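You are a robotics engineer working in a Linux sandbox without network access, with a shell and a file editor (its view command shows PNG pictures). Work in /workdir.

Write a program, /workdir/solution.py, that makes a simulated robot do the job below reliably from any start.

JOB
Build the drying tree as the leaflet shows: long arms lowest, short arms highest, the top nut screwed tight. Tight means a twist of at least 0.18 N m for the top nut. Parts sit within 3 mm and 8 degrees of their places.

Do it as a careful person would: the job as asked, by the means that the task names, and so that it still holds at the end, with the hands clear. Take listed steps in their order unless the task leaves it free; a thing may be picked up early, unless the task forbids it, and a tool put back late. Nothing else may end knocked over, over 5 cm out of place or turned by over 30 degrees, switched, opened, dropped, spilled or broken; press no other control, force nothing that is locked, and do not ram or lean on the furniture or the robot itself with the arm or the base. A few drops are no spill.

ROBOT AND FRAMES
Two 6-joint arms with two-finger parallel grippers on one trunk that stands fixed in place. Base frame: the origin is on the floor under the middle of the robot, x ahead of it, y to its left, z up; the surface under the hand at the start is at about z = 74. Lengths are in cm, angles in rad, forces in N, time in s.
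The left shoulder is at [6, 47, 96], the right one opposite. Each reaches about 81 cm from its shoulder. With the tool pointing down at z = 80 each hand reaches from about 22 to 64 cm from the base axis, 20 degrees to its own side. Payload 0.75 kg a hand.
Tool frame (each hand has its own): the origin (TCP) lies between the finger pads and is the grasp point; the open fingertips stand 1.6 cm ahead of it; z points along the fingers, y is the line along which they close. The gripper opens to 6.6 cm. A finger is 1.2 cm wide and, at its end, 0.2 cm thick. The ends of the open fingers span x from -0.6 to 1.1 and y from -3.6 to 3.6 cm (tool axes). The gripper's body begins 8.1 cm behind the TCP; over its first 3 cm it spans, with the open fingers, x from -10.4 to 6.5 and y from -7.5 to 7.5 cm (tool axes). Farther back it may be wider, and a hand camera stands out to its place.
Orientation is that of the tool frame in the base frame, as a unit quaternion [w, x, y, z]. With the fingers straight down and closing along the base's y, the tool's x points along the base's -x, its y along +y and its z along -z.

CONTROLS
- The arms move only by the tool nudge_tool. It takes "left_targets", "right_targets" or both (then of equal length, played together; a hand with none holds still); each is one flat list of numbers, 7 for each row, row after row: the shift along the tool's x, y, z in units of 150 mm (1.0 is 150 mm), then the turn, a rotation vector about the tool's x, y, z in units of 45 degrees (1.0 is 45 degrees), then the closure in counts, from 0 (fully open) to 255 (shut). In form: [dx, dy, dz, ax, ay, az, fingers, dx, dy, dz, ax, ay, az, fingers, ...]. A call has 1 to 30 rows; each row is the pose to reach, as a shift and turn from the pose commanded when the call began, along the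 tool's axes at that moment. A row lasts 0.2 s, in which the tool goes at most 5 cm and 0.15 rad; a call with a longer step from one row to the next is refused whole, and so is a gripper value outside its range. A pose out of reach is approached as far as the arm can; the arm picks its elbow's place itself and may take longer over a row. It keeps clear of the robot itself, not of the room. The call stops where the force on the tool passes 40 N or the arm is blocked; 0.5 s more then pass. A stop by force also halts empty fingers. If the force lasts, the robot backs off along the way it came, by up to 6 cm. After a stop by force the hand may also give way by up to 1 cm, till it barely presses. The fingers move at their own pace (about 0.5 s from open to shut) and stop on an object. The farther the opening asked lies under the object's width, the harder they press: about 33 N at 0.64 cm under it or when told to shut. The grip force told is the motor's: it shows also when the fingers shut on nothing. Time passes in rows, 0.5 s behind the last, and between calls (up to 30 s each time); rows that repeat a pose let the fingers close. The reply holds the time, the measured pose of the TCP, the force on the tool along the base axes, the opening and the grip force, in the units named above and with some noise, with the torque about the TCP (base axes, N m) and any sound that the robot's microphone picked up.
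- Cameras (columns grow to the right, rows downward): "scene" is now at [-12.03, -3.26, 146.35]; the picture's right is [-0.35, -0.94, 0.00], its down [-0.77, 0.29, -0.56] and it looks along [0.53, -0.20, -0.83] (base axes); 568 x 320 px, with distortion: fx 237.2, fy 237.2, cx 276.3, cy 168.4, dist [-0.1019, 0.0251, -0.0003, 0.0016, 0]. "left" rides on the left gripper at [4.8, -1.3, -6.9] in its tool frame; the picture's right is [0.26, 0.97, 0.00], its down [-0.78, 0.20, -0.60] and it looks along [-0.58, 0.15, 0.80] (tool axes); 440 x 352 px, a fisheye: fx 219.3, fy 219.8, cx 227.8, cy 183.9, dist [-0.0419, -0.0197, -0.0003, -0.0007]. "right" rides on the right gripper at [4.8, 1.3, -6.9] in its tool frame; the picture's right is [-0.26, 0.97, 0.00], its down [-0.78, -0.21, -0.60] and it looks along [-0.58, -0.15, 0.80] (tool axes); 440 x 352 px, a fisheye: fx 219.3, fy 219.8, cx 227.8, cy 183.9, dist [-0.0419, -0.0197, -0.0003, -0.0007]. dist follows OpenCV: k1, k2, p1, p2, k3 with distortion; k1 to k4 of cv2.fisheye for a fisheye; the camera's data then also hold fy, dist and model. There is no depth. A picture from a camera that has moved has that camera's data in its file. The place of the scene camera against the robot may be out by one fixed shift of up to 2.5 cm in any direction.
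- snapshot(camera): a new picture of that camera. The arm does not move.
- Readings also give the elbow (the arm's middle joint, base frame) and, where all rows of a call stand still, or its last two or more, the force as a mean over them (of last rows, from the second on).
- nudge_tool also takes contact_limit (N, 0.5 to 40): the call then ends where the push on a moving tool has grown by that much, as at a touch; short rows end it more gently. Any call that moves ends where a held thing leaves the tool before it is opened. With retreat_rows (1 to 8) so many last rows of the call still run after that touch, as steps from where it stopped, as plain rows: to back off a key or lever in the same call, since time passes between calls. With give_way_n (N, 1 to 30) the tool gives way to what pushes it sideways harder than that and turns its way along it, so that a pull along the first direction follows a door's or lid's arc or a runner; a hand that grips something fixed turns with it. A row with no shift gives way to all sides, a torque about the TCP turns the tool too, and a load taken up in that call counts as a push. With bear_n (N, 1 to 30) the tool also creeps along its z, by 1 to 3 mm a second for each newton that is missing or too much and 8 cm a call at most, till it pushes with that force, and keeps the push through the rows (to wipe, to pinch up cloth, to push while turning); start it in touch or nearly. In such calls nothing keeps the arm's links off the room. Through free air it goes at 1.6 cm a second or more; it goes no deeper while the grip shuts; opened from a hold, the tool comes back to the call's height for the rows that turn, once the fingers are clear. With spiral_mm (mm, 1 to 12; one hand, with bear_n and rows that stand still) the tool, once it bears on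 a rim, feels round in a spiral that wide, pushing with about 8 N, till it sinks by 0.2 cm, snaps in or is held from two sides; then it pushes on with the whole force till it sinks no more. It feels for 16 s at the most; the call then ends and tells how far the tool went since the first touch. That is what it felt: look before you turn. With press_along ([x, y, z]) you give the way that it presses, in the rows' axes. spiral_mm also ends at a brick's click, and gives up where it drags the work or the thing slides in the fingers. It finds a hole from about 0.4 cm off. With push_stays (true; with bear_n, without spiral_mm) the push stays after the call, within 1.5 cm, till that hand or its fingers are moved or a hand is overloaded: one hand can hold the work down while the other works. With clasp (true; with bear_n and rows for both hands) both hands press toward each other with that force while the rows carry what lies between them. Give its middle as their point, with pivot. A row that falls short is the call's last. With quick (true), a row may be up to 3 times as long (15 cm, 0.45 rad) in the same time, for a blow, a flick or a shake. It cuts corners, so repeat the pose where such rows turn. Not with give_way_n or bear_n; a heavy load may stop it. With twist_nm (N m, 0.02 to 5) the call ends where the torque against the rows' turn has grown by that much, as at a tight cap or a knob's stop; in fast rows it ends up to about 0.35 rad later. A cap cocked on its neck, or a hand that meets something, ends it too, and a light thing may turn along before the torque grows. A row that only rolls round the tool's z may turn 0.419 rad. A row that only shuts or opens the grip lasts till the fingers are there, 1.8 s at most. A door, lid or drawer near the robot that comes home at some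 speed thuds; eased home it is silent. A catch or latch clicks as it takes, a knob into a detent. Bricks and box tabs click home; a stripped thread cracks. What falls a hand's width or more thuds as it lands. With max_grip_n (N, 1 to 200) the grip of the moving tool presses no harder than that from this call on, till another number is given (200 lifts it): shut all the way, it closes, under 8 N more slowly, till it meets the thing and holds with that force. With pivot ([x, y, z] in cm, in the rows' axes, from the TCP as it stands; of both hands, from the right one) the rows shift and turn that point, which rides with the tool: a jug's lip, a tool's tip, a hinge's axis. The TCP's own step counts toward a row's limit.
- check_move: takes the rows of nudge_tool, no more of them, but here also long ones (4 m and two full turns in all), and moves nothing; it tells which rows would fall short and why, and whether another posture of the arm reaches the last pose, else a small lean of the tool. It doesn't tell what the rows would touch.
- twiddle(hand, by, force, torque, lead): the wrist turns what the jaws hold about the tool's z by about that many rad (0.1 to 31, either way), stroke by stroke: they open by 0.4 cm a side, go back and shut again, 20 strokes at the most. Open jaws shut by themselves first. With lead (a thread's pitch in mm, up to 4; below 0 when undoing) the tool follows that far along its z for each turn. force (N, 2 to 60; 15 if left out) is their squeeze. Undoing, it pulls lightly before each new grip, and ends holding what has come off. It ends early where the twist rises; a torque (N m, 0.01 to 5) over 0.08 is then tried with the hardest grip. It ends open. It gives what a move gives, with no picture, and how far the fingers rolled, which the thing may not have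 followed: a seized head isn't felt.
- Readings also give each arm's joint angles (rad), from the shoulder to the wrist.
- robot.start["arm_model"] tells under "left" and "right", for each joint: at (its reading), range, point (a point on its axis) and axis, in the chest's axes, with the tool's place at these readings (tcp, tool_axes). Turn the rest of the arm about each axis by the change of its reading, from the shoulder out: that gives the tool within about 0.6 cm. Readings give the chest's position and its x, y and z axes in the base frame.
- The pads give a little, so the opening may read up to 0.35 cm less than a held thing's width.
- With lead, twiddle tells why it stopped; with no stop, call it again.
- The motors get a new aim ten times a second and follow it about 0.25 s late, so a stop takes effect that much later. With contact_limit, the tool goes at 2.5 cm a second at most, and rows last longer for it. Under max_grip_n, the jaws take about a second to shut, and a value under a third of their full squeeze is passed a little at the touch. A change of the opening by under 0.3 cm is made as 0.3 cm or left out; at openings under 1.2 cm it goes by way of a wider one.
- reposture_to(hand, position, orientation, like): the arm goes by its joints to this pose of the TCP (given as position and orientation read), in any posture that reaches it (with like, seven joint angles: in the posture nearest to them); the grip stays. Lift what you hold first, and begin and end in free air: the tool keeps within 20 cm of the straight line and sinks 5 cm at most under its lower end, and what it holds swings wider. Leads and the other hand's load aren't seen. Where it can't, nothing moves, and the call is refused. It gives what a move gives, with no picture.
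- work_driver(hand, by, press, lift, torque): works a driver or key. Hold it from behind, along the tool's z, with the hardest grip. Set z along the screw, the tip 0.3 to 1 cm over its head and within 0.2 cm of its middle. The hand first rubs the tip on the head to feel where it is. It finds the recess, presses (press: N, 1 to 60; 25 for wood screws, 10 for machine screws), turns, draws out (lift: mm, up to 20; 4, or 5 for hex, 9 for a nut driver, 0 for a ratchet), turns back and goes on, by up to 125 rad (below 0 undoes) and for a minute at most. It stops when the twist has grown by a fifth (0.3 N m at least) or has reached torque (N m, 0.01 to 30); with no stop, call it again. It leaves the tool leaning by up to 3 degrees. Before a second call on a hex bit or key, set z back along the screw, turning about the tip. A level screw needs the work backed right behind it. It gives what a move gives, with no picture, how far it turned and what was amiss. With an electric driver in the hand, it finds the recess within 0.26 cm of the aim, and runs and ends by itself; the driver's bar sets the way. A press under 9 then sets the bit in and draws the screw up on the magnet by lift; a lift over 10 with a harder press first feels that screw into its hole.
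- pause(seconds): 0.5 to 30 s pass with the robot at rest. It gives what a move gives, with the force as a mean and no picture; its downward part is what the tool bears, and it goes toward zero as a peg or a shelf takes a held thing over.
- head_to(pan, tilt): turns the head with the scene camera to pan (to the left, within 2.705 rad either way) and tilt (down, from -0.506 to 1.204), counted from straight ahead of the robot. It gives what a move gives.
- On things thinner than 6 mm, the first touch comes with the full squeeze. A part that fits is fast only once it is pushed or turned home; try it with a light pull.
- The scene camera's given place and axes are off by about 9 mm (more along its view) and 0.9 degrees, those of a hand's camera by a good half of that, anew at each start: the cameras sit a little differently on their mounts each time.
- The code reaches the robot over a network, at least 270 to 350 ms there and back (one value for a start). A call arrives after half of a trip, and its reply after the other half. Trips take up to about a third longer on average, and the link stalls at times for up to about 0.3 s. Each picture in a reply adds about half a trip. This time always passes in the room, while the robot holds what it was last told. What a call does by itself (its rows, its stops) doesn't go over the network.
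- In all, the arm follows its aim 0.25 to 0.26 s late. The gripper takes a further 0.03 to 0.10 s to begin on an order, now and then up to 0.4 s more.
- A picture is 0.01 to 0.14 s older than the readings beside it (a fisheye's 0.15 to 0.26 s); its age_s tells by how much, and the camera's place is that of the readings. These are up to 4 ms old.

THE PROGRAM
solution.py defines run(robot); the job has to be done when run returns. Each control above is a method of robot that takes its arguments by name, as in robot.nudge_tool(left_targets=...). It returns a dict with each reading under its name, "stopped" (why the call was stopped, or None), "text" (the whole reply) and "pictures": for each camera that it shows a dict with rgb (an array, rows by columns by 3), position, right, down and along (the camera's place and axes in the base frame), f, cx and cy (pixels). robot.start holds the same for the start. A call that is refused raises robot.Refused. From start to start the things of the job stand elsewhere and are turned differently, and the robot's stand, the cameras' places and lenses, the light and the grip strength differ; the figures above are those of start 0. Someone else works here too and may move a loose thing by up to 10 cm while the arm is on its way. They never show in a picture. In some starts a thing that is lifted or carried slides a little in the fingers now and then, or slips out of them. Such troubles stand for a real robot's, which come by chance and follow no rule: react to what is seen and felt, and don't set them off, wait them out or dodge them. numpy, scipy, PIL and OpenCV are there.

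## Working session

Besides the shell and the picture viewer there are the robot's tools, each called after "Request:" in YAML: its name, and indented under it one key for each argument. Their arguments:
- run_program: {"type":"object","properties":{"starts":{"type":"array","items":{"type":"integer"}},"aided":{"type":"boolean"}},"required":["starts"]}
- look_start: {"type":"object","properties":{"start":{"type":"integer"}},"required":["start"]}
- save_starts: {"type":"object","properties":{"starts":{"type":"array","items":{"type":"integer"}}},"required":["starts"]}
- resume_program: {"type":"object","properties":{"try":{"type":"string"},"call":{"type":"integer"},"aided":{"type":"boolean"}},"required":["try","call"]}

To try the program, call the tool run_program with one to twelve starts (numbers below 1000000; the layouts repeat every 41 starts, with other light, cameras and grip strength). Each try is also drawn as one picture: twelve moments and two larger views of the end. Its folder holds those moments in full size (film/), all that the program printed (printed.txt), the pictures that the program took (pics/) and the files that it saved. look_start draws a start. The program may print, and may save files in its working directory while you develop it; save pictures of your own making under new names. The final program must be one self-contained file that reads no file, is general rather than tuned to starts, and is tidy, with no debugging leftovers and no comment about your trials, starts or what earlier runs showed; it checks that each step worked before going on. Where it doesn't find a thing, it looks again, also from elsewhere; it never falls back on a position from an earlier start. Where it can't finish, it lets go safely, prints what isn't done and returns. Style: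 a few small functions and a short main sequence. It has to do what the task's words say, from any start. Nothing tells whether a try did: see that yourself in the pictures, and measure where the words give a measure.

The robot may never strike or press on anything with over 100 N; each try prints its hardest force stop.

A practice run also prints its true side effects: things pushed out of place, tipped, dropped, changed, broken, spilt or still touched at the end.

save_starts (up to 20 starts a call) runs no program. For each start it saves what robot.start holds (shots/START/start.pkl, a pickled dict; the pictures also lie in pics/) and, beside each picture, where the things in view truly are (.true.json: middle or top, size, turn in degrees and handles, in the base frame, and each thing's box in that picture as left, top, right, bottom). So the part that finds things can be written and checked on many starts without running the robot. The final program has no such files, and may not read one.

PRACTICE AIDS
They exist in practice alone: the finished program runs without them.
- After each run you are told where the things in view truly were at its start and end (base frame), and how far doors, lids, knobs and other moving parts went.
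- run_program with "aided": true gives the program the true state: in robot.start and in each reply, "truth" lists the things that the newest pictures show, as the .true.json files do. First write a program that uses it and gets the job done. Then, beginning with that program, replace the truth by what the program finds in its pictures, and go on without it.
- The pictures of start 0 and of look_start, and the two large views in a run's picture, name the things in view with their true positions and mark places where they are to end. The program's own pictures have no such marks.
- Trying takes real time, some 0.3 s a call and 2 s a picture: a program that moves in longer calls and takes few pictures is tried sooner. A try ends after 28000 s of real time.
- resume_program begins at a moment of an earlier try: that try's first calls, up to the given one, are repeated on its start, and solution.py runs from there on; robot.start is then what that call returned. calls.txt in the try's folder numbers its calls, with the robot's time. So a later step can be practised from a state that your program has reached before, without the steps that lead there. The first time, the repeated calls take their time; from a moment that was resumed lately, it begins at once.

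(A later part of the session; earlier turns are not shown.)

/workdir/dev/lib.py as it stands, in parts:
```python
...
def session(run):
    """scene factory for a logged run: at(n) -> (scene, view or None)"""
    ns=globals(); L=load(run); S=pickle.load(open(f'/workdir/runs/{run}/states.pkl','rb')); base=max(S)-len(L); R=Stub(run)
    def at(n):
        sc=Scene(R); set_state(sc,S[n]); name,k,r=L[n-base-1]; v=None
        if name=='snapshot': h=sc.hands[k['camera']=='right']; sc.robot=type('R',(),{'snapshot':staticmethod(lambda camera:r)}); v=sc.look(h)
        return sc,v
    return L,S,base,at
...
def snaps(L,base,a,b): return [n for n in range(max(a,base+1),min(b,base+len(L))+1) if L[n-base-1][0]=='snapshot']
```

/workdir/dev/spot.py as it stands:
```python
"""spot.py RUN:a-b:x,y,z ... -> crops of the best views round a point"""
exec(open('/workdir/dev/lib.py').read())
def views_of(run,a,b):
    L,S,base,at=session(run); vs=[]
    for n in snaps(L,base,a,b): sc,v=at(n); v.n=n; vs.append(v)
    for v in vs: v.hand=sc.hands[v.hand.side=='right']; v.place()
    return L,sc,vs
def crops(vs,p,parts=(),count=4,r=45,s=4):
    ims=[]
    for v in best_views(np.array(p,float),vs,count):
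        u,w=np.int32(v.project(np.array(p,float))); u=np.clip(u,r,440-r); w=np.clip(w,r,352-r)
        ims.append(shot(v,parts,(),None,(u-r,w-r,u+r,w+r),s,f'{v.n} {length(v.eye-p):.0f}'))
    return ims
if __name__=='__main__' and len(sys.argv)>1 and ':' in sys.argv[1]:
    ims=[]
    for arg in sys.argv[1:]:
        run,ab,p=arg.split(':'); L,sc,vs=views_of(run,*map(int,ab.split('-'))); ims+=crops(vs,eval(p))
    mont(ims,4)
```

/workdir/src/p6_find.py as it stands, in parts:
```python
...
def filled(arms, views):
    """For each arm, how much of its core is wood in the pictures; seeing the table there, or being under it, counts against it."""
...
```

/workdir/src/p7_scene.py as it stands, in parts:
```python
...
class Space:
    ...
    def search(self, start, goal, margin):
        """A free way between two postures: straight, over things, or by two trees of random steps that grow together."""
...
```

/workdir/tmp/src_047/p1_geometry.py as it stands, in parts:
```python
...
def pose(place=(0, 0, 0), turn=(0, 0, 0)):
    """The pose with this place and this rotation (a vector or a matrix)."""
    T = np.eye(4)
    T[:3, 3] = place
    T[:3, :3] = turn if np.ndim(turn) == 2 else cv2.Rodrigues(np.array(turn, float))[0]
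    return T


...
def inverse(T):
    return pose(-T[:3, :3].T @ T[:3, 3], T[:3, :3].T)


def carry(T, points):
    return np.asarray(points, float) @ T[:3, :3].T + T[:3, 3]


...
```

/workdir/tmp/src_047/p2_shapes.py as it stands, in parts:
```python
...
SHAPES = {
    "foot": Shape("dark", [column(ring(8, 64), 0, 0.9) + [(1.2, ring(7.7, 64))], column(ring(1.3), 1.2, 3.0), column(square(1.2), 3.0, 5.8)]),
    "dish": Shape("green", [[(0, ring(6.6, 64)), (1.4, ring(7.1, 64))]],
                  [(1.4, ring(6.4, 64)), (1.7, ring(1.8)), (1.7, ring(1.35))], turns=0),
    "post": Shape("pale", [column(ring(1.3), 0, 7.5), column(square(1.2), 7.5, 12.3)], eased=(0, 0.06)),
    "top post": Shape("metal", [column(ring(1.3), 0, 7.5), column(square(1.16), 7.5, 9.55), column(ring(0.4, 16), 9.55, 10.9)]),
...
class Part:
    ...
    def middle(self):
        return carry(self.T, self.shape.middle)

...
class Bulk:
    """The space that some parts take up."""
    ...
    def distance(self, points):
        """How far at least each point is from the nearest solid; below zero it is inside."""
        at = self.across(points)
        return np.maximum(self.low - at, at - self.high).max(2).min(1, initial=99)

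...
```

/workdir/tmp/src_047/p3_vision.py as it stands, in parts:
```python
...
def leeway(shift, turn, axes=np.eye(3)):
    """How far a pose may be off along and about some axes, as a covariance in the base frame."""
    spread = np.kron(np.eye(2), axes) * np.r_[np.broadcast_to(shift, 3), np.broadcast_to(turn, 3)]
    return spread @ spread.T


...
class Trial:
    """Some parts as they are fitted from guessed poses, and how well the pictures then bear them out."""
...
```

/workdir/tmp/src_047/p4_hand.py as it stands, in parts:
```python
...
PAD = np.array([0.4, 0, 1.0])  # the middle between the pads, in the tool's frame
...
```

View /workdir/tmp/a.png

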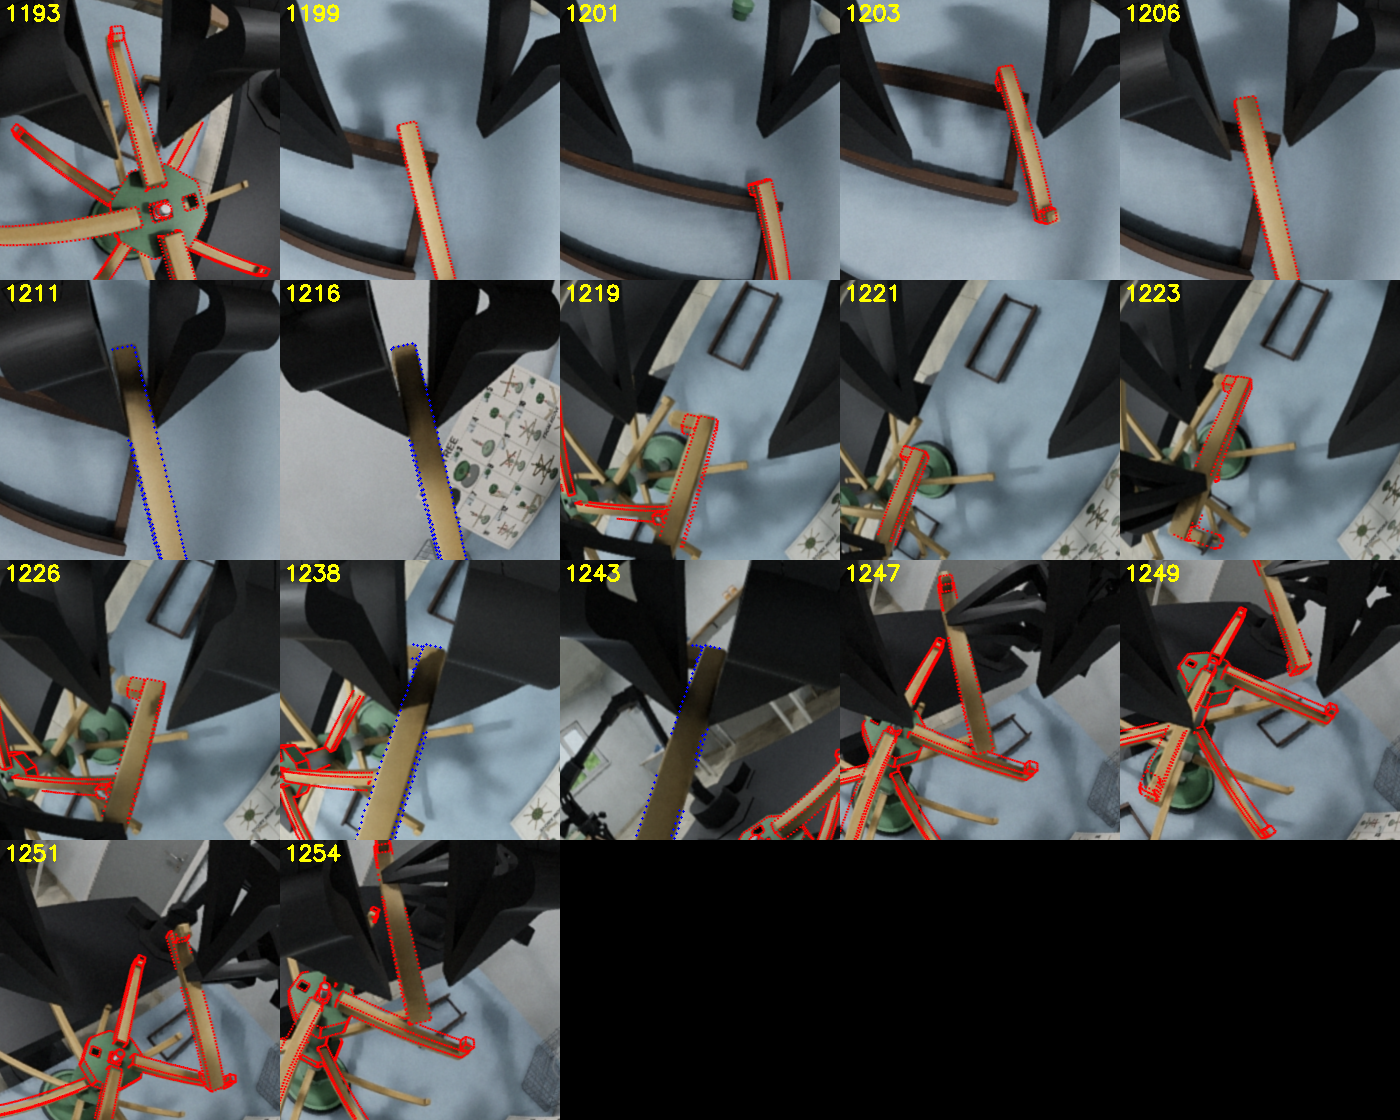

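```bash
cd /workdir; cat src/p3_vision.py; sed -n 1,140p src/p2_shapes.py | grep -n -i -A12 "def arm\|SHAPES = "; cat dev/lib.py
```

```text
# ------------------------------------------------------------------ pictures

FINGER_OUTLINE = np.array([[2.2, 3.5, -5.4], [1.517, 1.638, -1.65], [0.91, 0, 1.745],
                           [-0.091, -0.048, 1.582], [-2.033, 0.502, -3.65], [-3.2, 0.85, -7]])


def camera_pose(picture):
    u, _, v = np.linalg.svd(np.c_[picture["right"], picture["down"], picture["along"]])
    return pose(picture["position"], u @ v)


def pick_out(image, pixels):
    pixels = np.asarray(pixels, np.float32)
    flat = np.r_[pixels.reshape(-1, 2), np.zeros((-pixels[..., 0].size % 1024 + 1024, 2), np.float32)].reshape(-1, 1024, 2)
    values = cv2.remap(image, flat, None, cv2.INTER_LINEAR).reshape(-1, *image.shape[2:])
    return values[:pixels[..., 0].size].reshape(pixels.shape[:-1] + image.shape[2:])


def ramp(value, start, end):
    return np.clip((value - start) / (end - start), 0, 1)


class View:
    """One picture of a hand's fisheye camera, with the pose that it was taken from."""

    def __init__(self, picture, hand, balls=()):
        self.hand, self.width, self.balls, self.jaw = hand, hand.width, balls, None
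        self.read = joints_for(hand.side, camera_pose(picture) @ inverse(hand.stated_mount))
        self.rgb = cv2.GaussianBlur(picture["rgb"].astype(np.float32), (0, 0), 0.6)
        self.focus, self.centre = np.array([picture["f"], picture["fy"]]), np.array([picture["cx"], picture["cy"]])
        self.bend = np.array(picture["dist"], float)
        self.place()

    def place(self):
        self.T = tool_at(self.hand.side, self.read + self.hand.offset) @ self.hand.mount

    @property
    def eye(self):
        return self.T[:3, 3]

    def project(self, points, T=None):
        x, y, z = np.moveaxis(carry(inverse(self.T if T is None else T), points), -1, 0)
        off = np.hypot(x, y) + 1e-9
        angle = np.minimum(np.arctan2(off, z), 1.5)
        scale = angle * np.polyval(np.r_[self.bend[::-1], 1], angle * angle) / off
        return np.stack([x * scale, y * scale], -1) * self.focus + self.centre

    def onto(self, pixels, height):
        """Where the rays through some pixels meet a level plane."""
        flat = cv2.fisheye.undistortPoints(((pixels - self.centre) / self.focus)[None], np.eye(3), self.bend)[0]
        rays = layer(1, flat) @ self.T[:3, :3].T
        return self.eye + rays * ((height - self.eye[2]) / np.minimum(rays[:, 2], -1e-3))[:, None]

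    def fingers(self, steps=12):
        """The outlines of the two fingers in the tool's frame."""
        outline = np.vstack([np.linspace(a, b, steps) for a, b in zip(FINGER_OUTLINE, FINGER_OUTLINE[1:])])
        return [(outline + [0, self.width / 2, 0]) * [1, sign, 1] for sign in (1, -1)]

    @cached_property
    def clear(self):
        """1 where the picture shows the room, 0 where it shows the robot or nothing."""
        return self.past_fingers((1, -1))

    def past_fingers(self, sides):
        rows, columns = np.indices(self.rgb.shape[:2])
        clear = np.uint8(np.hypot(columns - self.centre[0], rows - self.centre[1]) < 0.97 * self.focus[0])
        for sign in sides:
            outline = np.r_[self.fingers()[sign < 0], np.linspace([-3.2, 6 * sign, -8], [2.2, 9 * sign, -6], 8)]
            cv2.fillPoly(clear, [np.int32(self.project(outline, self.hand.mount).round())], 0)
        for *middle, radius in self.balls:
            size = self.focus[0] * (radius + 0.25) / max(length(middle - self.eye), radius)
            cv2.circle(clear, np.int32(self.project(middle)), int(size), 0, -1)
        return cv2.erode(clear, np.ones((5, 5)), borderValue=0).astype(np.float32)

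    def sees(self, points):
        """Which points neither the robot nor a mask hides; a finger hides nothing on the camera's side of its pad."""
        pixels = self.project(points)
        between = abs(points[:, 1]) < self.width / 2 + 0.15
        return (pick_out(self.clear, pixels) > 0.99) | (self.jaw is not None and between & (pick_out(self.jaw, pixels) > 0.99))

    def without(self, parts):
        """The same picture with some parts masked out."""
        view = copy(self)
        view.clear = self.clear.copy()
        for part in parts:
            piece = part.shape.solid * 100 + (part.shape.points[:, 0] // 3 if "arm" in part.kind else 0)
            for k in np.unique(piece):
                outline = cv2.convexHull(np.int32(self.project(carry(part.T, part.shape.points[piece == k])).round()))
                cv2.drawContours(view.clear, [outline], 0, 0, -1)
                cv2.drawContours(view.clear, [outline], 0, 0, 5)
        return view

    def riding(self):
        """The same picture, placed in the tool's frame; in the shade of the fingers, a part may have any colour."""
        view = self.without([])
        view.T, view.jaw = self.hand.mount, self.past_fingers([sign for sign in (1, -1) if sign * self.hand.mount[1, 3] > self.width / 2])
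        view.colours = {name: np.maximum(share, self.colours["shade"]) for name, share in self.colours.items()}
        return view

    @cached_property
    def colours(self):
        """How well each pixel fits each colour, judged against the colour of the table."""
        red, green, blue = np.moveaxis(np.log((self.rgb + 8) / (self.hand.white + 8)), -1, 0)
        warm, leafy, light = (red - blue) / self.hand.vivid, (green - (red + blue) / 2) / self.hand.vivid, (red + green + blue) / 3
        maps = {"green": ramp(leafy - 0.12 * warm.clip(0), 0.08, 0.18),
                "wood": ramp(warm, 0.24, 0.42) * ramp(light, -1.6, -1.2) * ramp(leafy + 0.02 * ramp(light, -0.3, 0), 0, 0.04),
                "rack": ramp(warm, 0.16, 0.3) * ramp(light, -0.5, -0.8) * ramp(leafy, 0.02, -0.01)}
        grey = 1 - np.maximum.reduce(list(maps.values()))
        maps.update(dark=grey * ramp(light, -0.3, -0.5), pale=grey * ramp(light, -0.9, -0.6), black=grey * ramp(light, -1.0, -1.2))
        maps["metal"] = np.maximum(maps["pale"], 0.8 * (1 - maps["wood"]) * (1 - maps["black"]))  # it mirrors what is near
        maps["shade"] = 0.8 * ramp(light, -0.9, -1.2)
        maps["foreign"] = np.maximum(ramp(warm, 0.05, 0.12), ramp(light, -0.35, -0.55)) * (1 - maps["green"])
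        maps["mesh"] = ramp(cv2.GaussianBlur(abs(light - cv2.GaussianBlur(light, (0, 0), 2)).clip(0, 0.06), (0, 0), 3), 0.012, 0.025)
        return {name: np.uint8(255 * share) for name, share in maps.items()}

    def shows(self, colour, pixels):
        return pick_out(self.colours[colour], pixels) / 255


# ------------------------------------------------------------------ fitting parts to pictures

def outline_of(part, view, others=()):
    """The edge samples that the camera sees: place, outward normal, direction, whether it is a silhouette, and weight."""
    shape, eye = part.shape, carry(inverse(part.T), view.eye)
    sight = eye - shape.points
    front, next_front = (sight * shape.face).sum(1) > 0, (sight * shape.next_face).sum(1) > 0
    seen = np.flatnonzero(np.where(shape.rounded, front != next_front, front | next_front))
    normal = unit(np.cross(sight[seen], shape.along[seen]))
    corner, silhouette = (shape.face + shape.next_face)[seen], (front != next_front)[seen]
    normal *= np.sign((normal * corner).sum(1))[:, None]
    points, turn = carry(part.T, shape.points[seen]), part.T[:3, :3].T
    hidden = Bulk([part]).hides(points, view.eye, -0.02)
    hidden[np.arange(len(seen)), shape.solid[seen]] = False
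    keep = ~hidden.any(1) & view.sees(points)
    keep[keep] = ~Bulk([other for other in others if other is not part]).hides(points[keep], view.eye, 0.05).any(1)
    points += shape.eased[seen] * (np.where(silhouette[:, None], normal, unit(corner)) - corner) @ turn
    return points[keep], normal[keep] @ turn, shape.along[seen][keep] @ turn, silhouette[keep], shape.weight[seen][keep]


def edges_near(part, view, others, reach):
    """Looks for the part's edges within so many pixels: samples, normals, misses (cm), pixels per cm, trust and more."""
    points, normal, along, silhouette, weight = outline_of(part, view, others)
    pixels = view.project(points)
    outward = (view.project(points + 0.01 * normal) - pixels) / 0.01
    steps = np.arange(-reach - 2, reach + 2.1, 0.5)
    line = pixels[:, None] + steps[:, None] * unit(outward)[:, None]
    onward = (view.project(points + 0.01 * along) - pixels) / 0.01
    profile = sum(pick_out(view.rgb, line + k * unit(onward)[:, None]) for k in (-1, 0, 1)) / 3
    slope = length(profile[:, 2:] - profile[:, :-2])
    before, peak, after = slope[:, 2:-4], slope[:, 3:-3], slope[:, 4:-2]
    own = view.shows("pale" if part.kind == "foot" else part.shape.colour, line)
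    if part.kind == "foot":
        own = np.where((carry(inverse(part.T), points)[:, 2] > 1.1)[:, None], own, view.shows("dark", line))
    inside, outside = own[:, 1:-7], own[:, 7:-1] * silhouette[:, None]
    score = (np.sqrt(peak) * (peak >= before) * (peak >= after) * np.exp(-0.7 * (steps[4:-4] / reach) ** 2)
             * (0.1 + inside) * (1 - 0.5 * outside))
    best = np.arange(len(points)), score.argmax(1)
    found = steps[4:-4][best[1]] + 0.25 * (before - after)[best] / np.minimum((before - 2 * peak + after)[best], -1e-6)
    trust = ramp(peak[best], 3, 14) * inside[best] * (score[best] > 0)
    return points, normal, found / length(outward), length(outward), trust, silhouette, weight * ramp(length(onward), 0, 16)


def leeway(shift, turn, axes=np.eye(3)):
    """How far a pose may be off along and about some axes, as a covariance in the base frame."""
    spread = np.kron(np.eye(2), axes) * np.r_[np.broadcast_to(shift, 3), np.broadcast_to(turn, 3)]
    return spread @ spread.T


def tied(parts, about, together, play=1.0):
    """The leeway of some parts that move about a point nearly as one."""
    levers = np.vstack([np.eye(6) - np.kron([[0, 1], [0, 0]], np.cross(np.eye(3), part.middle - about)) for part in parts])
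    return levers @ together @ levers.T + block_diag(*[leeway(0.03 * play, 0.015 * play)] * len(parts))


def nudged(T, about, step):
    return pose(about + step[:3], step[3:]) @ pose(-about) @ T


def fit(parts, views, part_leeway, view_leeway, others=(), reaches=(6, 4, 2.5, 1.5, 1.5)):
    """Moves parts and views within their leeway till the edges agree; gives how the views were moved.

    A part may look a third of a pixel fatter or slimmer than it is, which must not be taken for its distance.
    """
    prior = np.linalg.inv(block_diag(*part_leeway, *(view_leeway or [leeway(1e-4, 1e-5)] * len(views))))
    moved = np.zeros(len(prior))
    for reach in reaches:
        terms = []
        for (i, part), (j, view) in itertools.product(enumerate(parts), enumerate(views, len(parts))):
            points, normal, miss, scale, trust, silhouette, weight = edges_near(part, view, others, reach)
            rows = np.c_[normal, np.cross(points - part.middle, normal), -normal, -np.cross(points - view.eye, normal)]
            terms.append((np.r_[6 * i:6 * i + 6, 6 * j:6 * j + 6], rows * scale[:, None], miss * scale, trust * weight, silhouette))
        step = np.zeros(len(prior))
        for softness in (reach, reach / 2, reach / 3, reach / 4):
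            matrix, pull = prior.copy(), -prior @ moved
            for index, rows, miss, trust, silhouette in terms:
                weight = trust / (1 + ((miss - rows @ step[index]) / softness) ** 2)
                weighted = rows.T * weight - np.outer(rows.T @ (weight * silhouette), weight * silhouette) / (weight @ silhouette + 9)
                matrix[np.ix_(index, index)] += weighted @ rows
                pull[index] += weighted @ miss
            step = np.linalg.solve(matrix, pull)
        moved += step
        for thing, about, its_step in zip([*parts, *views], [p.middle for p in parts] + [v.eye for v in views],
                                          step.reshape(-1, 6)):
            thing.T = nudged(thing.T, about, its_step)
    return moved[6 * len(parts):]


def support(part, views, others=()):
    """How many of the part's edge samples the pictures bear out, how many they should show, and the weighed balance of the two."""
    total = np.zeros(3)
    for view in views:
        _, _, miss, scale, trust, _, weight = edges_near(part, view, others, 2)
        off = abs(miss * scale)
        total += trust @ ramp(off, 1.4, 0.7), len(trust), weight @ (trust * ramp(off, 1.9, 0.9) - 0.35)
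    return total


VIEW_LEEWAY = leeway(0.15, 0.005)  # what the joints' offsets leave unexplained of a camera's pose
CLOSE_LEEWAY = leeway(0.02, 0.002)  # the same between pictures that are taken a few cm apart


class Trial:
    """Some parts as they are fitted from guessed poses, and how well the pictures then bear them out."""

    def __init__(self, parts, poses, views, its_leeway, others, reach, view_leeway=CLOSE_LEEWAY):
        self.parts, taken_from = [Part(part.kind, T) for part, T in zip(parts, poses)], [view.T for view in views]
        others = [other for other in others if other not in parts] + self.parts
        fit(self.parts, views, [its_leeway], [view_leeway] * len(views), others, [r for r in (12, 9, 6, 4, 2.5, 1.5, 1.5) if r <= reach])
        good, seen, merits = np.transpose([support(part, views, others) for part in self.parts])
        self.merit, self.share, self.shares = merits.sum() / len(views), good.sum() / max(seen.sum(), 40), good / seen.clip(40)
        good, seen, _ = support(self.parts[0], views[-1:], others)
        self.still_there = good > 0.28 * seen - 5
        for view, T in zip(views, taken_from):
            view.T = T


def refit(parts, views, its_leeway, others=(), lookalikes=(), guesses=(), doubt=3, **options):
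    """The best fit of some parts: from where they are, from moves that hardly change their looks and, at need, from others."""
    def tried(move, reach, its_doubt):
        trial = Trial(parts, [move @ part.T for part in parts], views, its_leeway, others, reach, **options)
        trial.merit -= its_doubt
        return trial

    trials = [tried(np.eye(4), 4, 0), tried(np.eye(4), 12, 1), *(tried(move, 9, doubt) for move in lookalikes)]
    share = max(trial.share for trial in trials)
    if share < 0.65:
        trials += [trial for move in guesses if (trial := tried(move, 9, 2 * doubt)).share > share + 0.12]
    return max(trials, key=lambda trial: trial.merit)
59:def arm_shape(long):
60-    """Its origin is where the peg leaves the bar; the bar runs along x."""
61-    return Shape("wood", [column(square(long, 1.2, (long / 2 - 0.6, 0)), 0, 1.2),
62-                          [(-1.8, square(0.55))] + column(square(0.9), -1.55, 0),
63-                          column(square(0.98, 0.94, (long - 1.1, 0)), 1.2, 2.1)], turns=1, eased=(0.09, 0, 0.09))
64-
65-
66-HOLES = [spin(2, k * np.pi / 2) @ pose((2.06, 0, 2.0)) for k in range(4)]
67:SHAPES = {
68-    "foot": Shape("dark", [column(ring(8, 64), 0, 0.9) + [(1.2, ring(7.7, 64))], column(ring(1.3), 1.2, 3.0), column(square(1.2), 3.0, 5.8)]),
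69-    "dish": Shape("green", [[(0, ring(6.6, 64)), (1.4, ring(7.1, 64))]],
70-                  [(1.4, ring(6.4, 64)), (1.7, ring(1.8)), (1.7, ring(1.35))], turns=0),
71-    "post": Shape("pale", [column(ring(1.3), 0, 7.5), column(square(1.2), 7.5, 12.3)], eased=(0, 0.06)),
72-    "top post": Shape("metal", [column(ring(1.3), 0, 7.5), column(square(1.16), 7.5, 9.55), column(ring(0.4, 16), 9.55, 10.9)]),
73-    "hub": Shape("green", [column(ring(2.95, 8), 0, 2.0)],
74-                 [(2.0, square(1.24))] + [(2.0, square(0.93, 0.93, hole[:2, 3])) for hole in HOLES]),
75-    "nut": Shape("green", [column(ring(1.15), 0, 1.95), column(ring(1.7), 1.95, 3.15) + [(3.7, ring(1.2))]], turns=0),
76-    "long arm": arm_shape(18.6), "medium arm": arm_shape(15.6), "short arm": arm_shape(12.6),
77-}
78-ARMS = ["long arm", "medium arm", "short arm"]
79-ORDER = ["foot", "dish", "post", "hub", *["long arm"] * 4, "post", "hub", *["medium arm"] * 4,
import glob,pickle,sys,time
sys.path.insert(0,'/workdir/dev')
from mont import load,mont,crop
for _f in sorted(glob.glob('/workdir/src/p[1-9]*.py')): exec(compile(open(_f).read(),_f,'exec'))
np.set_printoptions(suppress=True,linewidth=200,precision=2)
class Stub:
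    def __init__(s,run): s.start=pickle.load(open(f'/workdir/runs/{run}/start.pkl','rb'))
def overlay(view,parts,others=(),s=2,box=None,rot=True,mask=True):
    rgb=np.uint8(view.rgb.clip(0,255)); im=np.ascontiguousarray(rgb[...,::-1])
    if mask: im=np.uint8(im*np.where(view.clear[...,None]>.5,1,[1,1,.6])+np.where(view.clear[...,None]>.5,0,[40,0,0]).clip(0,255-im))
    box=box or (0,0,440,352); im=cv2.resize(im[box[1]:box[3],box[0]:box[2]],None,fx=s,fy=s,interpolation=cv2.INTER_CUBIC)
    for p in parts:
        for u,v in (view.project(outline_of(p,view,others)[0])-box[:2]+.5)*s-.5: cv2.circle(im,(int(round(u*4)),int(round(v*4))),2,(0,0,255),-1,cv2.LINE_AA,2)
    return np.ascontiguousarray(im[::-1,::-1]) if rot else im
NAMES={'drying tree foot':'foot','drip dish':'dish','threaded top post':'top post','top nut':'nut'}
def truth_of(L):
    T={}
    for n,k,r in L:
        for t in r.get('truth',[]): T[(t['name'],tuple(t['centre']))]=t
    return list(T.values())
def survey_views(run):
    L=load(run); R=Stub(run); hands=[Hand(R,s) for s in ('left','right')]
    pics=[(hands[k['camera']=='right'],r['pictures'][k['camera']]) for n,k,r in L if n=='snapshot' and k['camera']!='scene']
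    for h in hands:
        vs=[View(p,h) for g,p in pics if g is h]; h.white,h.vivid=palette(vs); h.mount=true_mount(vs)
    return L,hands,[View(p,h) for h,p in pics]
def truth_parts(L,kinds=('foot','dish','hub','post','top post','nut')):
    out=[]
    for t in truth_of(L):
        k=NAMES.get(t['name'],t['name'])
        if k in kinds: out.append(Part(k,pose([*t['centre'][:2],TABLE],(0,0,np.radians(t['yaw'])))))
    return out
def topmap(parts,share=None,s=2):
    im=np.zeros((190*s,391*s,3),np.uint8) if share is None else cv2.resize(np.uint8(np.clip(share,0,1)*255),None,fx=s,fy=s,interpolation=cv2.INTER_NEAREST)
    for p in parts:
        for x,y in ((carry(p.T,p.shape.points[::2])[:,:2]-CORNER)/CELL+.5)*s:
            if 0<=x<190*s and 0<=y<391*s: im[int(x),int(y)]=(255,255,255)
    return np.ascontiguousarray(im[::-1,::-1])
def compare(P,L):
    out=[]
    for t in truth_of(L):
        k=NAMES.get(t['name'],t['name']); c=[p for p in P if p.kind==k]
        if k not in SHAPES: continue
        if not c: out.append(f'MISSING {k}'); continue
        p=min(c,key=lambda p:length(p.middle-t['centre'])); d=p.middle-t['centre']; tilt=np.degrees(np.arccos(np.clip(p.T[2,2],-1,1)))
        yaw=(np.degrees(np.arctan2(p.T[1,0],p.T[0,0]))-t['yaw']-45*('post' in k)); per=360/max(p.shape.turns,1); yaw=(yaw+per/2)%per-per/2 if p.shape.turns else 0
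        if length(d[:2])>1.8 or abs(d[2])>.35 or abs(tilt-t['tilt'])>8 or abs(yaw)>7: out.append(f"BAD {k} {t['centre']} d={d} tilt {tilt:.0f}/{t['tilt']} yaw {yaw:.0f}")
    return out
def session(run):
    """scene factory for a logged run: at(n) -> (scene, view or None)"""
    ns=globals(); L=load(run); S=pickle.load(open(f'/workdir/runs/{run}/states.pkl','rb')); base=max(S)-len(L); R=Stub(run)
    def at(n):
        sc=Scene(R); set_state(sc,S[n]); name,k,r=L[n-base-1]; v=None
        if name=='snapshot': h=sc.hands[k['camera']=='right']; sc.robot=type('R',(),{'snapshot':staticmethod(lambda camera:r)}); v=sc.look(h)
        return sc,v
    return L,S,base,at
exec(open('/workdir/dev/t0.py').read())
_s=open('/workdir/dev/logbot.py').read(); exec(_s[:_s.index('_look = Scene.look')])
def surveyed(run):
    L,hands,views=survey_views(run); S=pickle.load(open(f'/workdir/runs/{run}/states.pkl','rb')); st=S[max(S)]
    for h,d in zip(hands,st['hands']): h.offset=d['offset']
    for v in views: v.place()
    return L,hands,views,[Part(*p) for p in st['parts']]
def shot(v,parts=(),others=(),held=None,box=(130,90,330,290),s=3,label=''):
    im=overlay(v,parts,others,s=s,box=box,mask=False); H,W=im.shape[:2]
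    if held:
        for u,w in (v.inside.project(outline_of(held,v.inside)[0])-box[:2]+.5)*s-.5: cv2.circle(im,(W-1-int(round(u)),H-1-int(round(w))),1,(255,0,0),-1)
    cv2.putText(im,str(label),(4,20),0,.7,(0,255,255),2); return im
def snaps(L,base,a,b): return [n for n in range(max(a,base+1),min(b,base+len(L))+1) if L[n-base-1][0]=='snapshot']
```

```bash
cd /workdir && cat > tmp/q10.py <<'EOF'
import glob,re,numpy as np
rows=[]
for f in sorted(glob.glob('runs/0[34]*/trace.txt')):
    if f[5:8]<'037': continue
    kind=None; last=None
    for l in open(f):
        m=re.search(r'\] (\d+) ([a-z ]+)$',l.strip())
        if m: kind=m.group(2)
        if kind and 'arm' in kind:
            if 'thread' in l and 'TROUBLE' not in l:
                d=l.split('pecks')[1].split()[1:]; last=[f[5:-10],l.split('|')[0][1:],'True' in l,[(x[0]=='>',int(x.split(',')[2])) for x in d],None]; rows.append(last)
            if ' slid ' in l and last and last[4] is None: last[4]=float(re.search(r'slid \[(.*?)\]',l).group(1).split()[2])
print(len(rows))
fin=np.array([r[4] for r in rows if r[4] is not None]); print('final height pct',np.percentile(fin,[0,1,5,50,95,99,100]).round(2), sorted(fin)[-8:])
for r in rows:
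    fails=[h for k,(s,h) in enumerate(r[3]) if s and (k<len(r[3])-1 or not r[2])]
    if fails or (r[4] or 0)>0.3: print(r[0],r[1],r[2],' '.join(('>' if s else '')+str(h) for s,h in r[3])[:130],r[4])
rim=[h for r in rows for k,(s,h) in enumerate(r[3][:-1]) if not s and not r[3][k+1][0]]; print('rim',np.percentile(rim,[0,5,50,95,100]))
EOF
python3 tmp/q10.py; cat src/p4_hand.py
```

```text
496
final height pct [-0.34 -0.15 -0.08  0.06  0.29  0.42  0.83] [np.float64(0.4), np.float64(0.41), np.float64(0.42), np.float64(0.43), np.float64(0.44), np.float64(0.45), np.float64(0.51), np.float64(0.83)]
037_start19 1313 True -12 >-21 -19 -17 -15 -18 -17 -18 -21 -17 -18 -93 >-136 -0.06
037_start21 1232 True -67 >-104 0.31
037_start40 793 True -26 >-42 -34 -35 -33 -36 -113 >-134 0.43
038_start29 1306 True -76 >-96 0.4
038_start35 798 True -30 >-123 0.32
038_start35 863 False -149 >-154 None
038_start35 878 True -67 >-121 0.37
038_start35 1117 True -61 >-114 0.37
040_start124 952 True -84 >-127 0.45
040_start63 1101 False -86 >-151 None
040_start65 591 True 19 0 >-12 -17 >-22 -23 >-128 0.05
040_start65 1400 True -43 >-125 0.51
040_start66 1059 True -95 >-137 0.44
040_start79 1150 True -84 >-139 0.36
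040_start80 1302 True -61 >-129 0.4
046_start248 910 True -45 >-138 0.36
046_start264 811 True -101 >-144 0.32
046_start264 991 True -60 >-102 0.42
046_start264 1262 True -55 >-112 0.39
046_start64 1085 True -58 >-111 0.41
048_start413 574 True -49 >-131 0.37
048_start418 1359 False -74 >-87 -83 >-87 -83 >-87 -83 >-93 -83 >-91 -81 >-93 -85 >-90 -87 >-92 -84 >-88 -81 >-89 -87 >-95 -84 >-90 -89 >-92 -85 >-92 None
048_start418 1376 True -91 >-98 0.83
048_start423 1166 False -12 >-16 -12 -101 >-150 None
048_start423 1188 True -18 >-22 -139 >-161 0.02
048_start436 1062 True -119 >-150 0.36
048_start447 399 True -84 >-123 0.35
048_start450 1295 True -10 >-11 -115 >-168 -0.04
rim [-36.  -22.2   2.  100.3 258. ]


# ------------------------------------------------------------------ moving a hand

OPEN = 6.6
PAD = np.array([0.4, 0, 1.0])  # the middle between the pads, in the tool's frame
FRICTION = np.array([5.5, 8, 8, 3, 2, 6]) * 1e-3  # how far each joint's aim leads it before it slides
STIFFNESS = np.array([43, 265, 227, 10.4, 37.1, 10.4])  # N m per rad
TOUCH = 13.0  # N; more upward force than the joints' friction feigns


def beads(xs, ys, zs, radius):
    return [(x, y, z, radius) for x in xs for y in ys for z in zs]


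FINGER = np.array(beads((0.2, 0.62), [0.22], [1.35], 0.32) + beads((0.0, 0.85), [0.4], [0.6], 0.45)
                  + beads((-0.3, 1.1), [0.65], [-0.4], 0.6) + beads((-0.6, 0.45, 1.5), [1.05], [-1.6], 0.8)
                  + beads((-0.9, 0.5, 1.9), [1.5], [-3.1], 1.1) + beads((-1.6, 0.35, 2.3), [1.7], (-5, -7), 1.45))
BODY = np.array(beads((-5, -7.5, -10), (-1.2, 1.2), (-11, -13), 2.3) + beads((-0.7, 1.7), np.linspace(-6.2, 6.2, 7), [-9.3], 2.0)
                + beads([-1], (-1, 1), (-12.5, -16), 3.8) + [(4.7, 1.3, -8.5, 2.5), (3.5, 0, -11.5, 2.5)])


def gripper_balls(width):
    """The right gripper in its tool's frame, as balls (x, y, z, radius)."""
    finger = FINGER + [0, width / 2, 0, 0]
    return np.r_[finger, finger * [1, -1, 1, 1], BODY]


class Hand:
    """One arm with its gripper and camera. Joint angles are true ones: the readings plus an offset."""

    def __init__(self, robot, side):
        self.robot, self.side, self.shoulder = robot, side, (MIRROR[side] @ SHOULDER)[:3, 3]
        self.offset, self.lead = np.zeros(6), np.zeros(6)
        self.closure, self.held, self.hold, self.grip, self.fellow = 0, None, None, None, None
        self.note(robot.start)
        self.stated_mount = inverse(tool_at(side, self.read)) @ camera_pose(robot.start["pictures"][side])
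        self.mount, self.white, self.vivid = self.stated_mount, None, None
        self.blank = View(robot.start["pictures"][side], self)  # shows what the open fingers hide

    def note(self, reply):
        w, *v = unit(np.array(reply[self.side + "_orientation"], float))
        turn = unit(np.array(v)) * 2 * np.arctan2(length(v), w)
        self.read = joints_for(self.side, pose(reply[self.side + "_position"], turn))
        self.width = reply[self.side + "_grip_width"]
        self.force = np.array(reply.get(self.side + "_mean force", reply[self.side + "_force"]))
        self.reply = reply

    @property
    def q(self):
        return self.read + self.offset

    @property
    def tool(self):
        return tool_at(self.side, self.q)

    def room(self, q):
        """How far the joints are from their nearest limit in a posture; below zero it is out of reach."""
        return min((q - self.offset - JOINT_LOW).min(), (JOINT_HIGH - q + self.offset).min())

    def reachable(self, q):
        """The nearest to a posture that the joints can get to by the short way round."""
        read = self.read + (q - self.q + np.pi) % (2 * np.pi) - np.pi
        return read.clip(np.minimum(JOINT_LOW, self.read), np.maximum(JOINT_HIGH, self.read)) + self.offset

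    def toward(self, T):
        """The posture for a tool pose, or the one that stretches toward it."""
        return joints_for(self.side, T, min(JOINT_LOW[2], self.read[2]) + self.offset[2])

    def balls(self, q=None, width=None):
        """The arm as balls: its gripper, then seven from the wrist on and five from the elbow on."""
        elbow, wrist, tool = links(self.side, self.q if q is None else q)
        gripper = gripper_balls(width or self.width) @ MIRROR[self.side]
        limbs = np.r_[np.linspace(wrist[:3, 3], elbow[:3, 3], 7, endpoint=False),
                      np.linspace(elbow[:3, 3], self.shoulder, 5)]
        return np.r_[np.c_[carry(tool, gripper[:, :3]), gripper[:, 3]], np.c_[limbs, np.full(12, 4.5)]]

    def play(self, aims, pressing=False, **options):
        """Sends joint aims, one a row. Unless it presses, a joint that has slid is taken to be led by its friction."""
        back, before = inverse(tool_at(self.side, self.read + self.lead)), self.q
        units = np.repeat([15, np.pi / 4], 3)
        rows = [np.r_[screw(back @ tool_at(self.side, aim - self.offset)) / units, self.closure] for aim in aims]
        try:
            reply = self.robot.nudge_tool(**{self.side + "_targets": np.ravel(rows).tolist()}, **options)
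        except self.robot.Refused as refusal:
            raise Trouble(f"a move of the {self.side} hand was refused: {refusal}") from None
        self.note(reply)
        self.lead = np.zeros(6) if reply["stopped"] else aims[-1] - self.q
        if not (pressing or reply["stopped"]):
            moved = self.q - before
            self.lead = np.where(abs(moved) > 0.008, FRICTION * np.sign(moved), self.lead.clip(-FRICTION, FRICTION))
        self.fellow.note(reply)
        if self.held:
            self.held.T = self.tool @ self.hold
        for hand in (self, self.fellow):
            if hand.held and abs(hand.width - hand.grip.width) > 0.45:
                part, hand.held = hand.held, None
                raise Dropped(part, f"has slipped from the {hand.side} hand")
        return not reply["stopped"]

    def follow(self, path, speed=3.5):
        """Runs along a list of postures at so many cm a row, starting and ending gently."""
        path = np.array([self.q + self.lead, *path])
        fine = np.vstack([np.linspace(a, b, 20, endpoint=False) for a, b in zip(path, path[1:])] + [path[-1:]])
        tools = [tool_at(self.side, q) for q in fine]
        steps = np.array([gap(A, B) for A, B in zip(tools, tools[1:])])
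        rows = np.r_[0, np.cumsum(np.maximum.reduce([length(steps[:, :3]) / speed, length(steps[:, 3:]) / 0.12,
                                                      abs(np.diff(fine, axis=0)).max(1) / 0.14]) + 1e-9)]
        calls = int(rows[-1] // 20) + 1
        share = rows[-1] / calls
        ease = np.minimum(np.minimum(*np.array([[1], [-1]]) * np.arange(int(share) + 3) + [[1], [int(share) + 3]]), 3)
        for call in range(calls):
            at = share * (call + np.cumsum(ease) / ease.sum()) if share > 1 else [share / 2, share]
            aims = np.array([np.interp(at, rows, joint) for joint in fine.T]).T
            moved = aims[-1] - aims[max(len(aims) - 4, 0)]
            push = FRICTION * np.tanh(moved / 0.004)
            if not self.play([*(aims + push), aims[-1] + push]):
                raise Trouble(f"the {self.side} hand was stopped: {self.reply['stopped']}")

    def shift(self, path, push=0.0, **options):
        """A small move along some postures, with the joints' friction taken up first so that they start together."""
        change = path[-1] - self.q
        lead = np.where(abs(change) > 5e-4, FRICTION * np.sign(change), self.lead.clip(-FRICTION, FRICTION) / 2)
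        return self.play([q + lead + push for q in (*path, path[-1])], **options)

    def glide(self, goal, held=np.eye(4), speed=0.5, **options):
        """Takes a pose that rides with the tool straight to the goal, at so many cm a row, as far as the arm reaches."""
        start = self.tool @ held
        way = gap(start, goal)
        rows = int(np.clip(max(length(way[:3]) / speed, length(way[3:]) / 0.05), 2, 28))
        poses = [nudged(start, start[:3, 3], way * (k + 1) / rows) for k in range(rows)]
        return self.shift([self.reachable(self.toward(T @ inverse(held))) for T in poses], **options)

    def correction(self, goal, held, leading=1, about=UP):
        """The change of the wrist and one more joint that gives a riding pose the goal's place and its turn about an axis."""
        change, joints, wanted = np.zeros(6), [leading, 3, 4, 5], block_diag(np.eye(3), about)
        for _ in range(2):
            miss = gap(tool_at(self.side, self.q + change) @ held, goal)
            change[joints] += np.linalg.solve(wanted @ jacobian(self.side, self.q + change, held)[:, joints], wanted @ miss)
        return change

    def settle(self, goal, held):
        """Takes up what is left between a riding pose and its goal, till it touches down; tells whether it is about there."""
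        along = self.tool[:3, 2]
        leading = np.argmax(abs(along @ jacobian(self.side, self.q)[:3, :3]) * [1, 1.5, 1])
        for leave in np.linspace(0.13, 0.34, 8):
            miss = gap(self.tool @ held, goal)
            if abs(miss[2]) < leave and length(miss[:2]) < leave + 0.07 or self.force[2] > TOUCH:
                break
            self.shift(np.linspace(self.q, self.q + self.correction(goal, held, leading, along), 4)[1:])
        return length(gap(self.tool @ held, goal)[:3]) < 0.6

    def dip(self, goal, held, depth, lead=0.013, wiggle=0.0):
        """Sets the wrist for a riding pose to pass through the goal, and takes it to some depth by the shoulder alone.

        The other joints are left to their friction, which would bend the way if they moved.
        """
        change = self.correction(goal, held)
        turn = self.correction(goal @ spin(2, wiggle), held) - change
        drop = change[1] + depth / -jacobian(self.side, self.q, held)[2, 1]
        wrist, shoulder = self.q + change * [0, 0, 0, 1, 1, 1], np.eye(6)[1]
        shares = [(0, 0), (0.4, 0), (0.7, 0), (1, 0)] + ([(1, 1), (1, -1), (1, 0)] if wiggle else []) + [(1, 0)]
        self.play([wrist + shoulder * (drop * part + lead * np.sign(drop)) + turn * way for part, way in shares], pressing=True)

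    def effort(self, force, held):
        """How far the joints' aims must lead them for a riding point to push with a force."""
        return jacobian(self.side, self.q, held)[:3].T @ force / 100 / STIFFNESS

    def relax(self):
        self.play(np.linspace(self.q + self.lead, self.q, 5)[1:], pressing=True)

    def roll(self, change, **options):
        """Turns the downward tool about the line between its pads, by the wrist alone; tells whether nothing stopped it."""
        start, step = self.q + self.lead, np.eye(6)[5] * MIRROR[self.side][1, 1] * change
        pads, aims = tool_at(self.side, start) @ pose(PAD), np.linspace(start, start + step, int(abs(change) / 0.14) + 2)
        for q in aims:
            q[3:5] += np.linalg.solve(jacobian(self.side, q, pose(PAD))[:2, 3:5], gap(tool_at(self.side, q) @ pose(PAD), pads)[:2])
        return self.play([*aims[1:], aims[-1]], pressing=True, **options)

    @property
    def rolled(self):
        return self.q[5] * MIRROR[self.side][1, 1]

    @property
    def twist(self):
        """The torque with which the tool turns about its z, with the wrist's friction."""
        return -self.tool[:3, 2] @ self.reply[self.side + "_torque"]

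    def jaws(self, width, **options):
        self.closure = float(np.clip(255 * (1 - width / OPEN), 0, 255))
        self.play([self.q + self.lead] * 5, pressing=True, **options)
```

```bash
cd /workdir && cat > tmp/q11.py <<'EOF'
import sys; runs=sys.argv[1:]; sys.argv=sys.argv[:1]
exec(open('/workdir/dev/spot.py').read())
import re
def over(kind): return pose((SHAPES[kind].high[0,0]-0.6,0,1.2),(0,np.pi,0))
for run in runs:
    L,S,base,at=session(run); out=[]
    for l in open(f'/workdir/runs/{run}/trace.txt'):
        m=re.match(r'\[(\d+)\|.*near (\w+ arm) .*/3$',l.strip())
        if not m: continue
        n=int(m.group(1)); ns=snaps(L,base,n-12,n)[-3:]; vs=[at(k)[1] for k in ns]; sc=at(ns[-1])[0]
        h=vs[0].hand; pad=carry(vs[0].T@inverse(h.mount),PAD+[0,0,4.5])
        p=min((p for p in sc.parts if p.kind==m.group(2)),key=lambda p:Bulk([p]).distance(pad[None])[0])
        a=Trial([p],[p.T],vs,leeway(.3,.05),sc.parts,4); b=Trial([p],[a.parts[0].T@over(p.kind)],vs,leeway(.3,.05),sc.parts,4)
        f=filled([a.parts[0],b.parts[0]],vs)
        out.append(f"{n}{'H' if p.middle[2]>80 else 'u' if p.T[2,2]>.8 else 's'}:{a.merit-b.merit:.0f}/{f[0]-f[1]:.0f}")
    print(run,' '.join(out),flush=True)
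EOF
export OMP_NUM_THREADS=1 OPENBLAS_NUM_THREADS=1; (python3 tmp/q11.py 048_start418 048_start417 048_start423 048_start447 > tmp/r0.txt 2>&1 &) ; python3 tmp/q11.py 048_start450 046_start264 046_start273 046_start222 046_start250 > tmp/r1.txt 2>&1; cat tmp/r0.txt tmp/r1.txt
```

```text
048_start418 96s:10/13 353u:6/9 391u:5/9 431u:3/6 468u:3/-0 490H:2/12 626u:6/8 673u:5/8 713u:8/6 755s:11/11 787s:12/9 812H:3/5 954u:5/5 984u:4/2 1029u:8/0 1047H:4/12 1085s:13/10 1113s:12/10 1133H:4/5 1162H:6/1 1203u:-4/0 1223H:-4/-8 1251H:-3/0
048_start417 99s:7/11 330u:6/9 367u:1/-14 409u:2/-0 428H:-2/17 481s:5/5 503H:11/7 529H:2/15 661u:9/7 705u:6/7 751u:5/5 793u:8/6 814H:7/4 841H:5/0 869H:5/3 997u:9/6 1038u:6/5 1079u:5/1 1121u:4/1 1141H:2/16
048_start423 100s:11/10 424u:6/9 464u:6/8 506u:7/4 546u:5/-0 565H:2/13 696u:7/8 740u:7/0 780u:8/-0 803H:4/6 828H:2/1 851H:7/2 891s:14/10 910H:3/5 1060u:4/15 1100u:7/2 1134u:6/1 1206s:8/10 1226H:6/7
048_start447 288s:12/9 309H:4/7 349s:9/10 370H:6/6 418u:3/0 438H:10/9 460H:3/5 503u:3/-0 548u:1/-0 566H:3/12 701u:6/7 741u:5/7 784u:1/2 820s:11/12 839H:2/15 972u:10/5 1012u:5/1 1057u:3/-0 1079H:2/11 1124s:12/10 1147H:10/1 1171H:-1/5
048_start450 418u:6/9 467s:8/12 488H:6/6 533u:6/8 576s:10/9 598H:7/5 799u:5/7 836u:5/7 878u:9/4 919s:10/12 938H:6/8 1066u:8/6 1105u:5/0 1148s:17/9 1170H:3/15 1214s:9/9 1234H:2/5 1259H:1/0
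046_start264 355u:6/9 401s:12/10 420H:5/8 464u:5/10 500u:6/8 547u:7/8 567H:8/6 594H:1/-0 617H:3/7 759s:5/12 791u:6/8 828u:8/4 868u:5/2 919s:11/9 941H:2/5 967H:7/1 1109u:6/3 1153s:8/10 1174H:5/4 1217u:0/0 1238H:3/9 1280s:10/10 1301H:1/-1 1327H:-0/5
046_start273 124s:9/10 508s:9/9 536u:5/9 574u:5/8 619u:5/8 659s:9/10 678H:3/8 850u:4/8 894u:5/8 937s:9/12 961H:6/8 1007s:11/11 1028H:5/11 1157u:7/2 1201u:7/0 1219H:4/10 1257s:11/9 1280H:3/1 1308H:6/4 1352s:8/10 1374H:1/0 1398H:2/3
046_start222 97s:9/9 434u:5/7 460s:11/11 560s:8/9 582H:4/3 626u:3/7 660u:7/8 695u:5/-0 715H:-1/6 740H:0/-5 765H:4/4 905u:5/7 943u:5/7 982s:10/10 1006H:2/16 1048s:10/9 1069H:8/0 1092H:1/5 1287u:4/3 1326s:14/9 1347H:7/7 1388s:12/10 1408H:7/2 1432H:1/5 1481s:11/11 1504H:7/-0 1530H:0/5
046_start250 422u:2/0 469s:10/8 488H:5/8 534u:2/7 576u:4/-0 597H:1/6 730u:7/7 766u:5/6 806s:8/10 826H:2/-0 872s:14/8 896H:3/16 1031u:6/5 1073u:7/3 1103u:8/4 1149u:6/-0 1169H:3/10 1209s:13/8 1230H:7/3 1256H:-1/5
```

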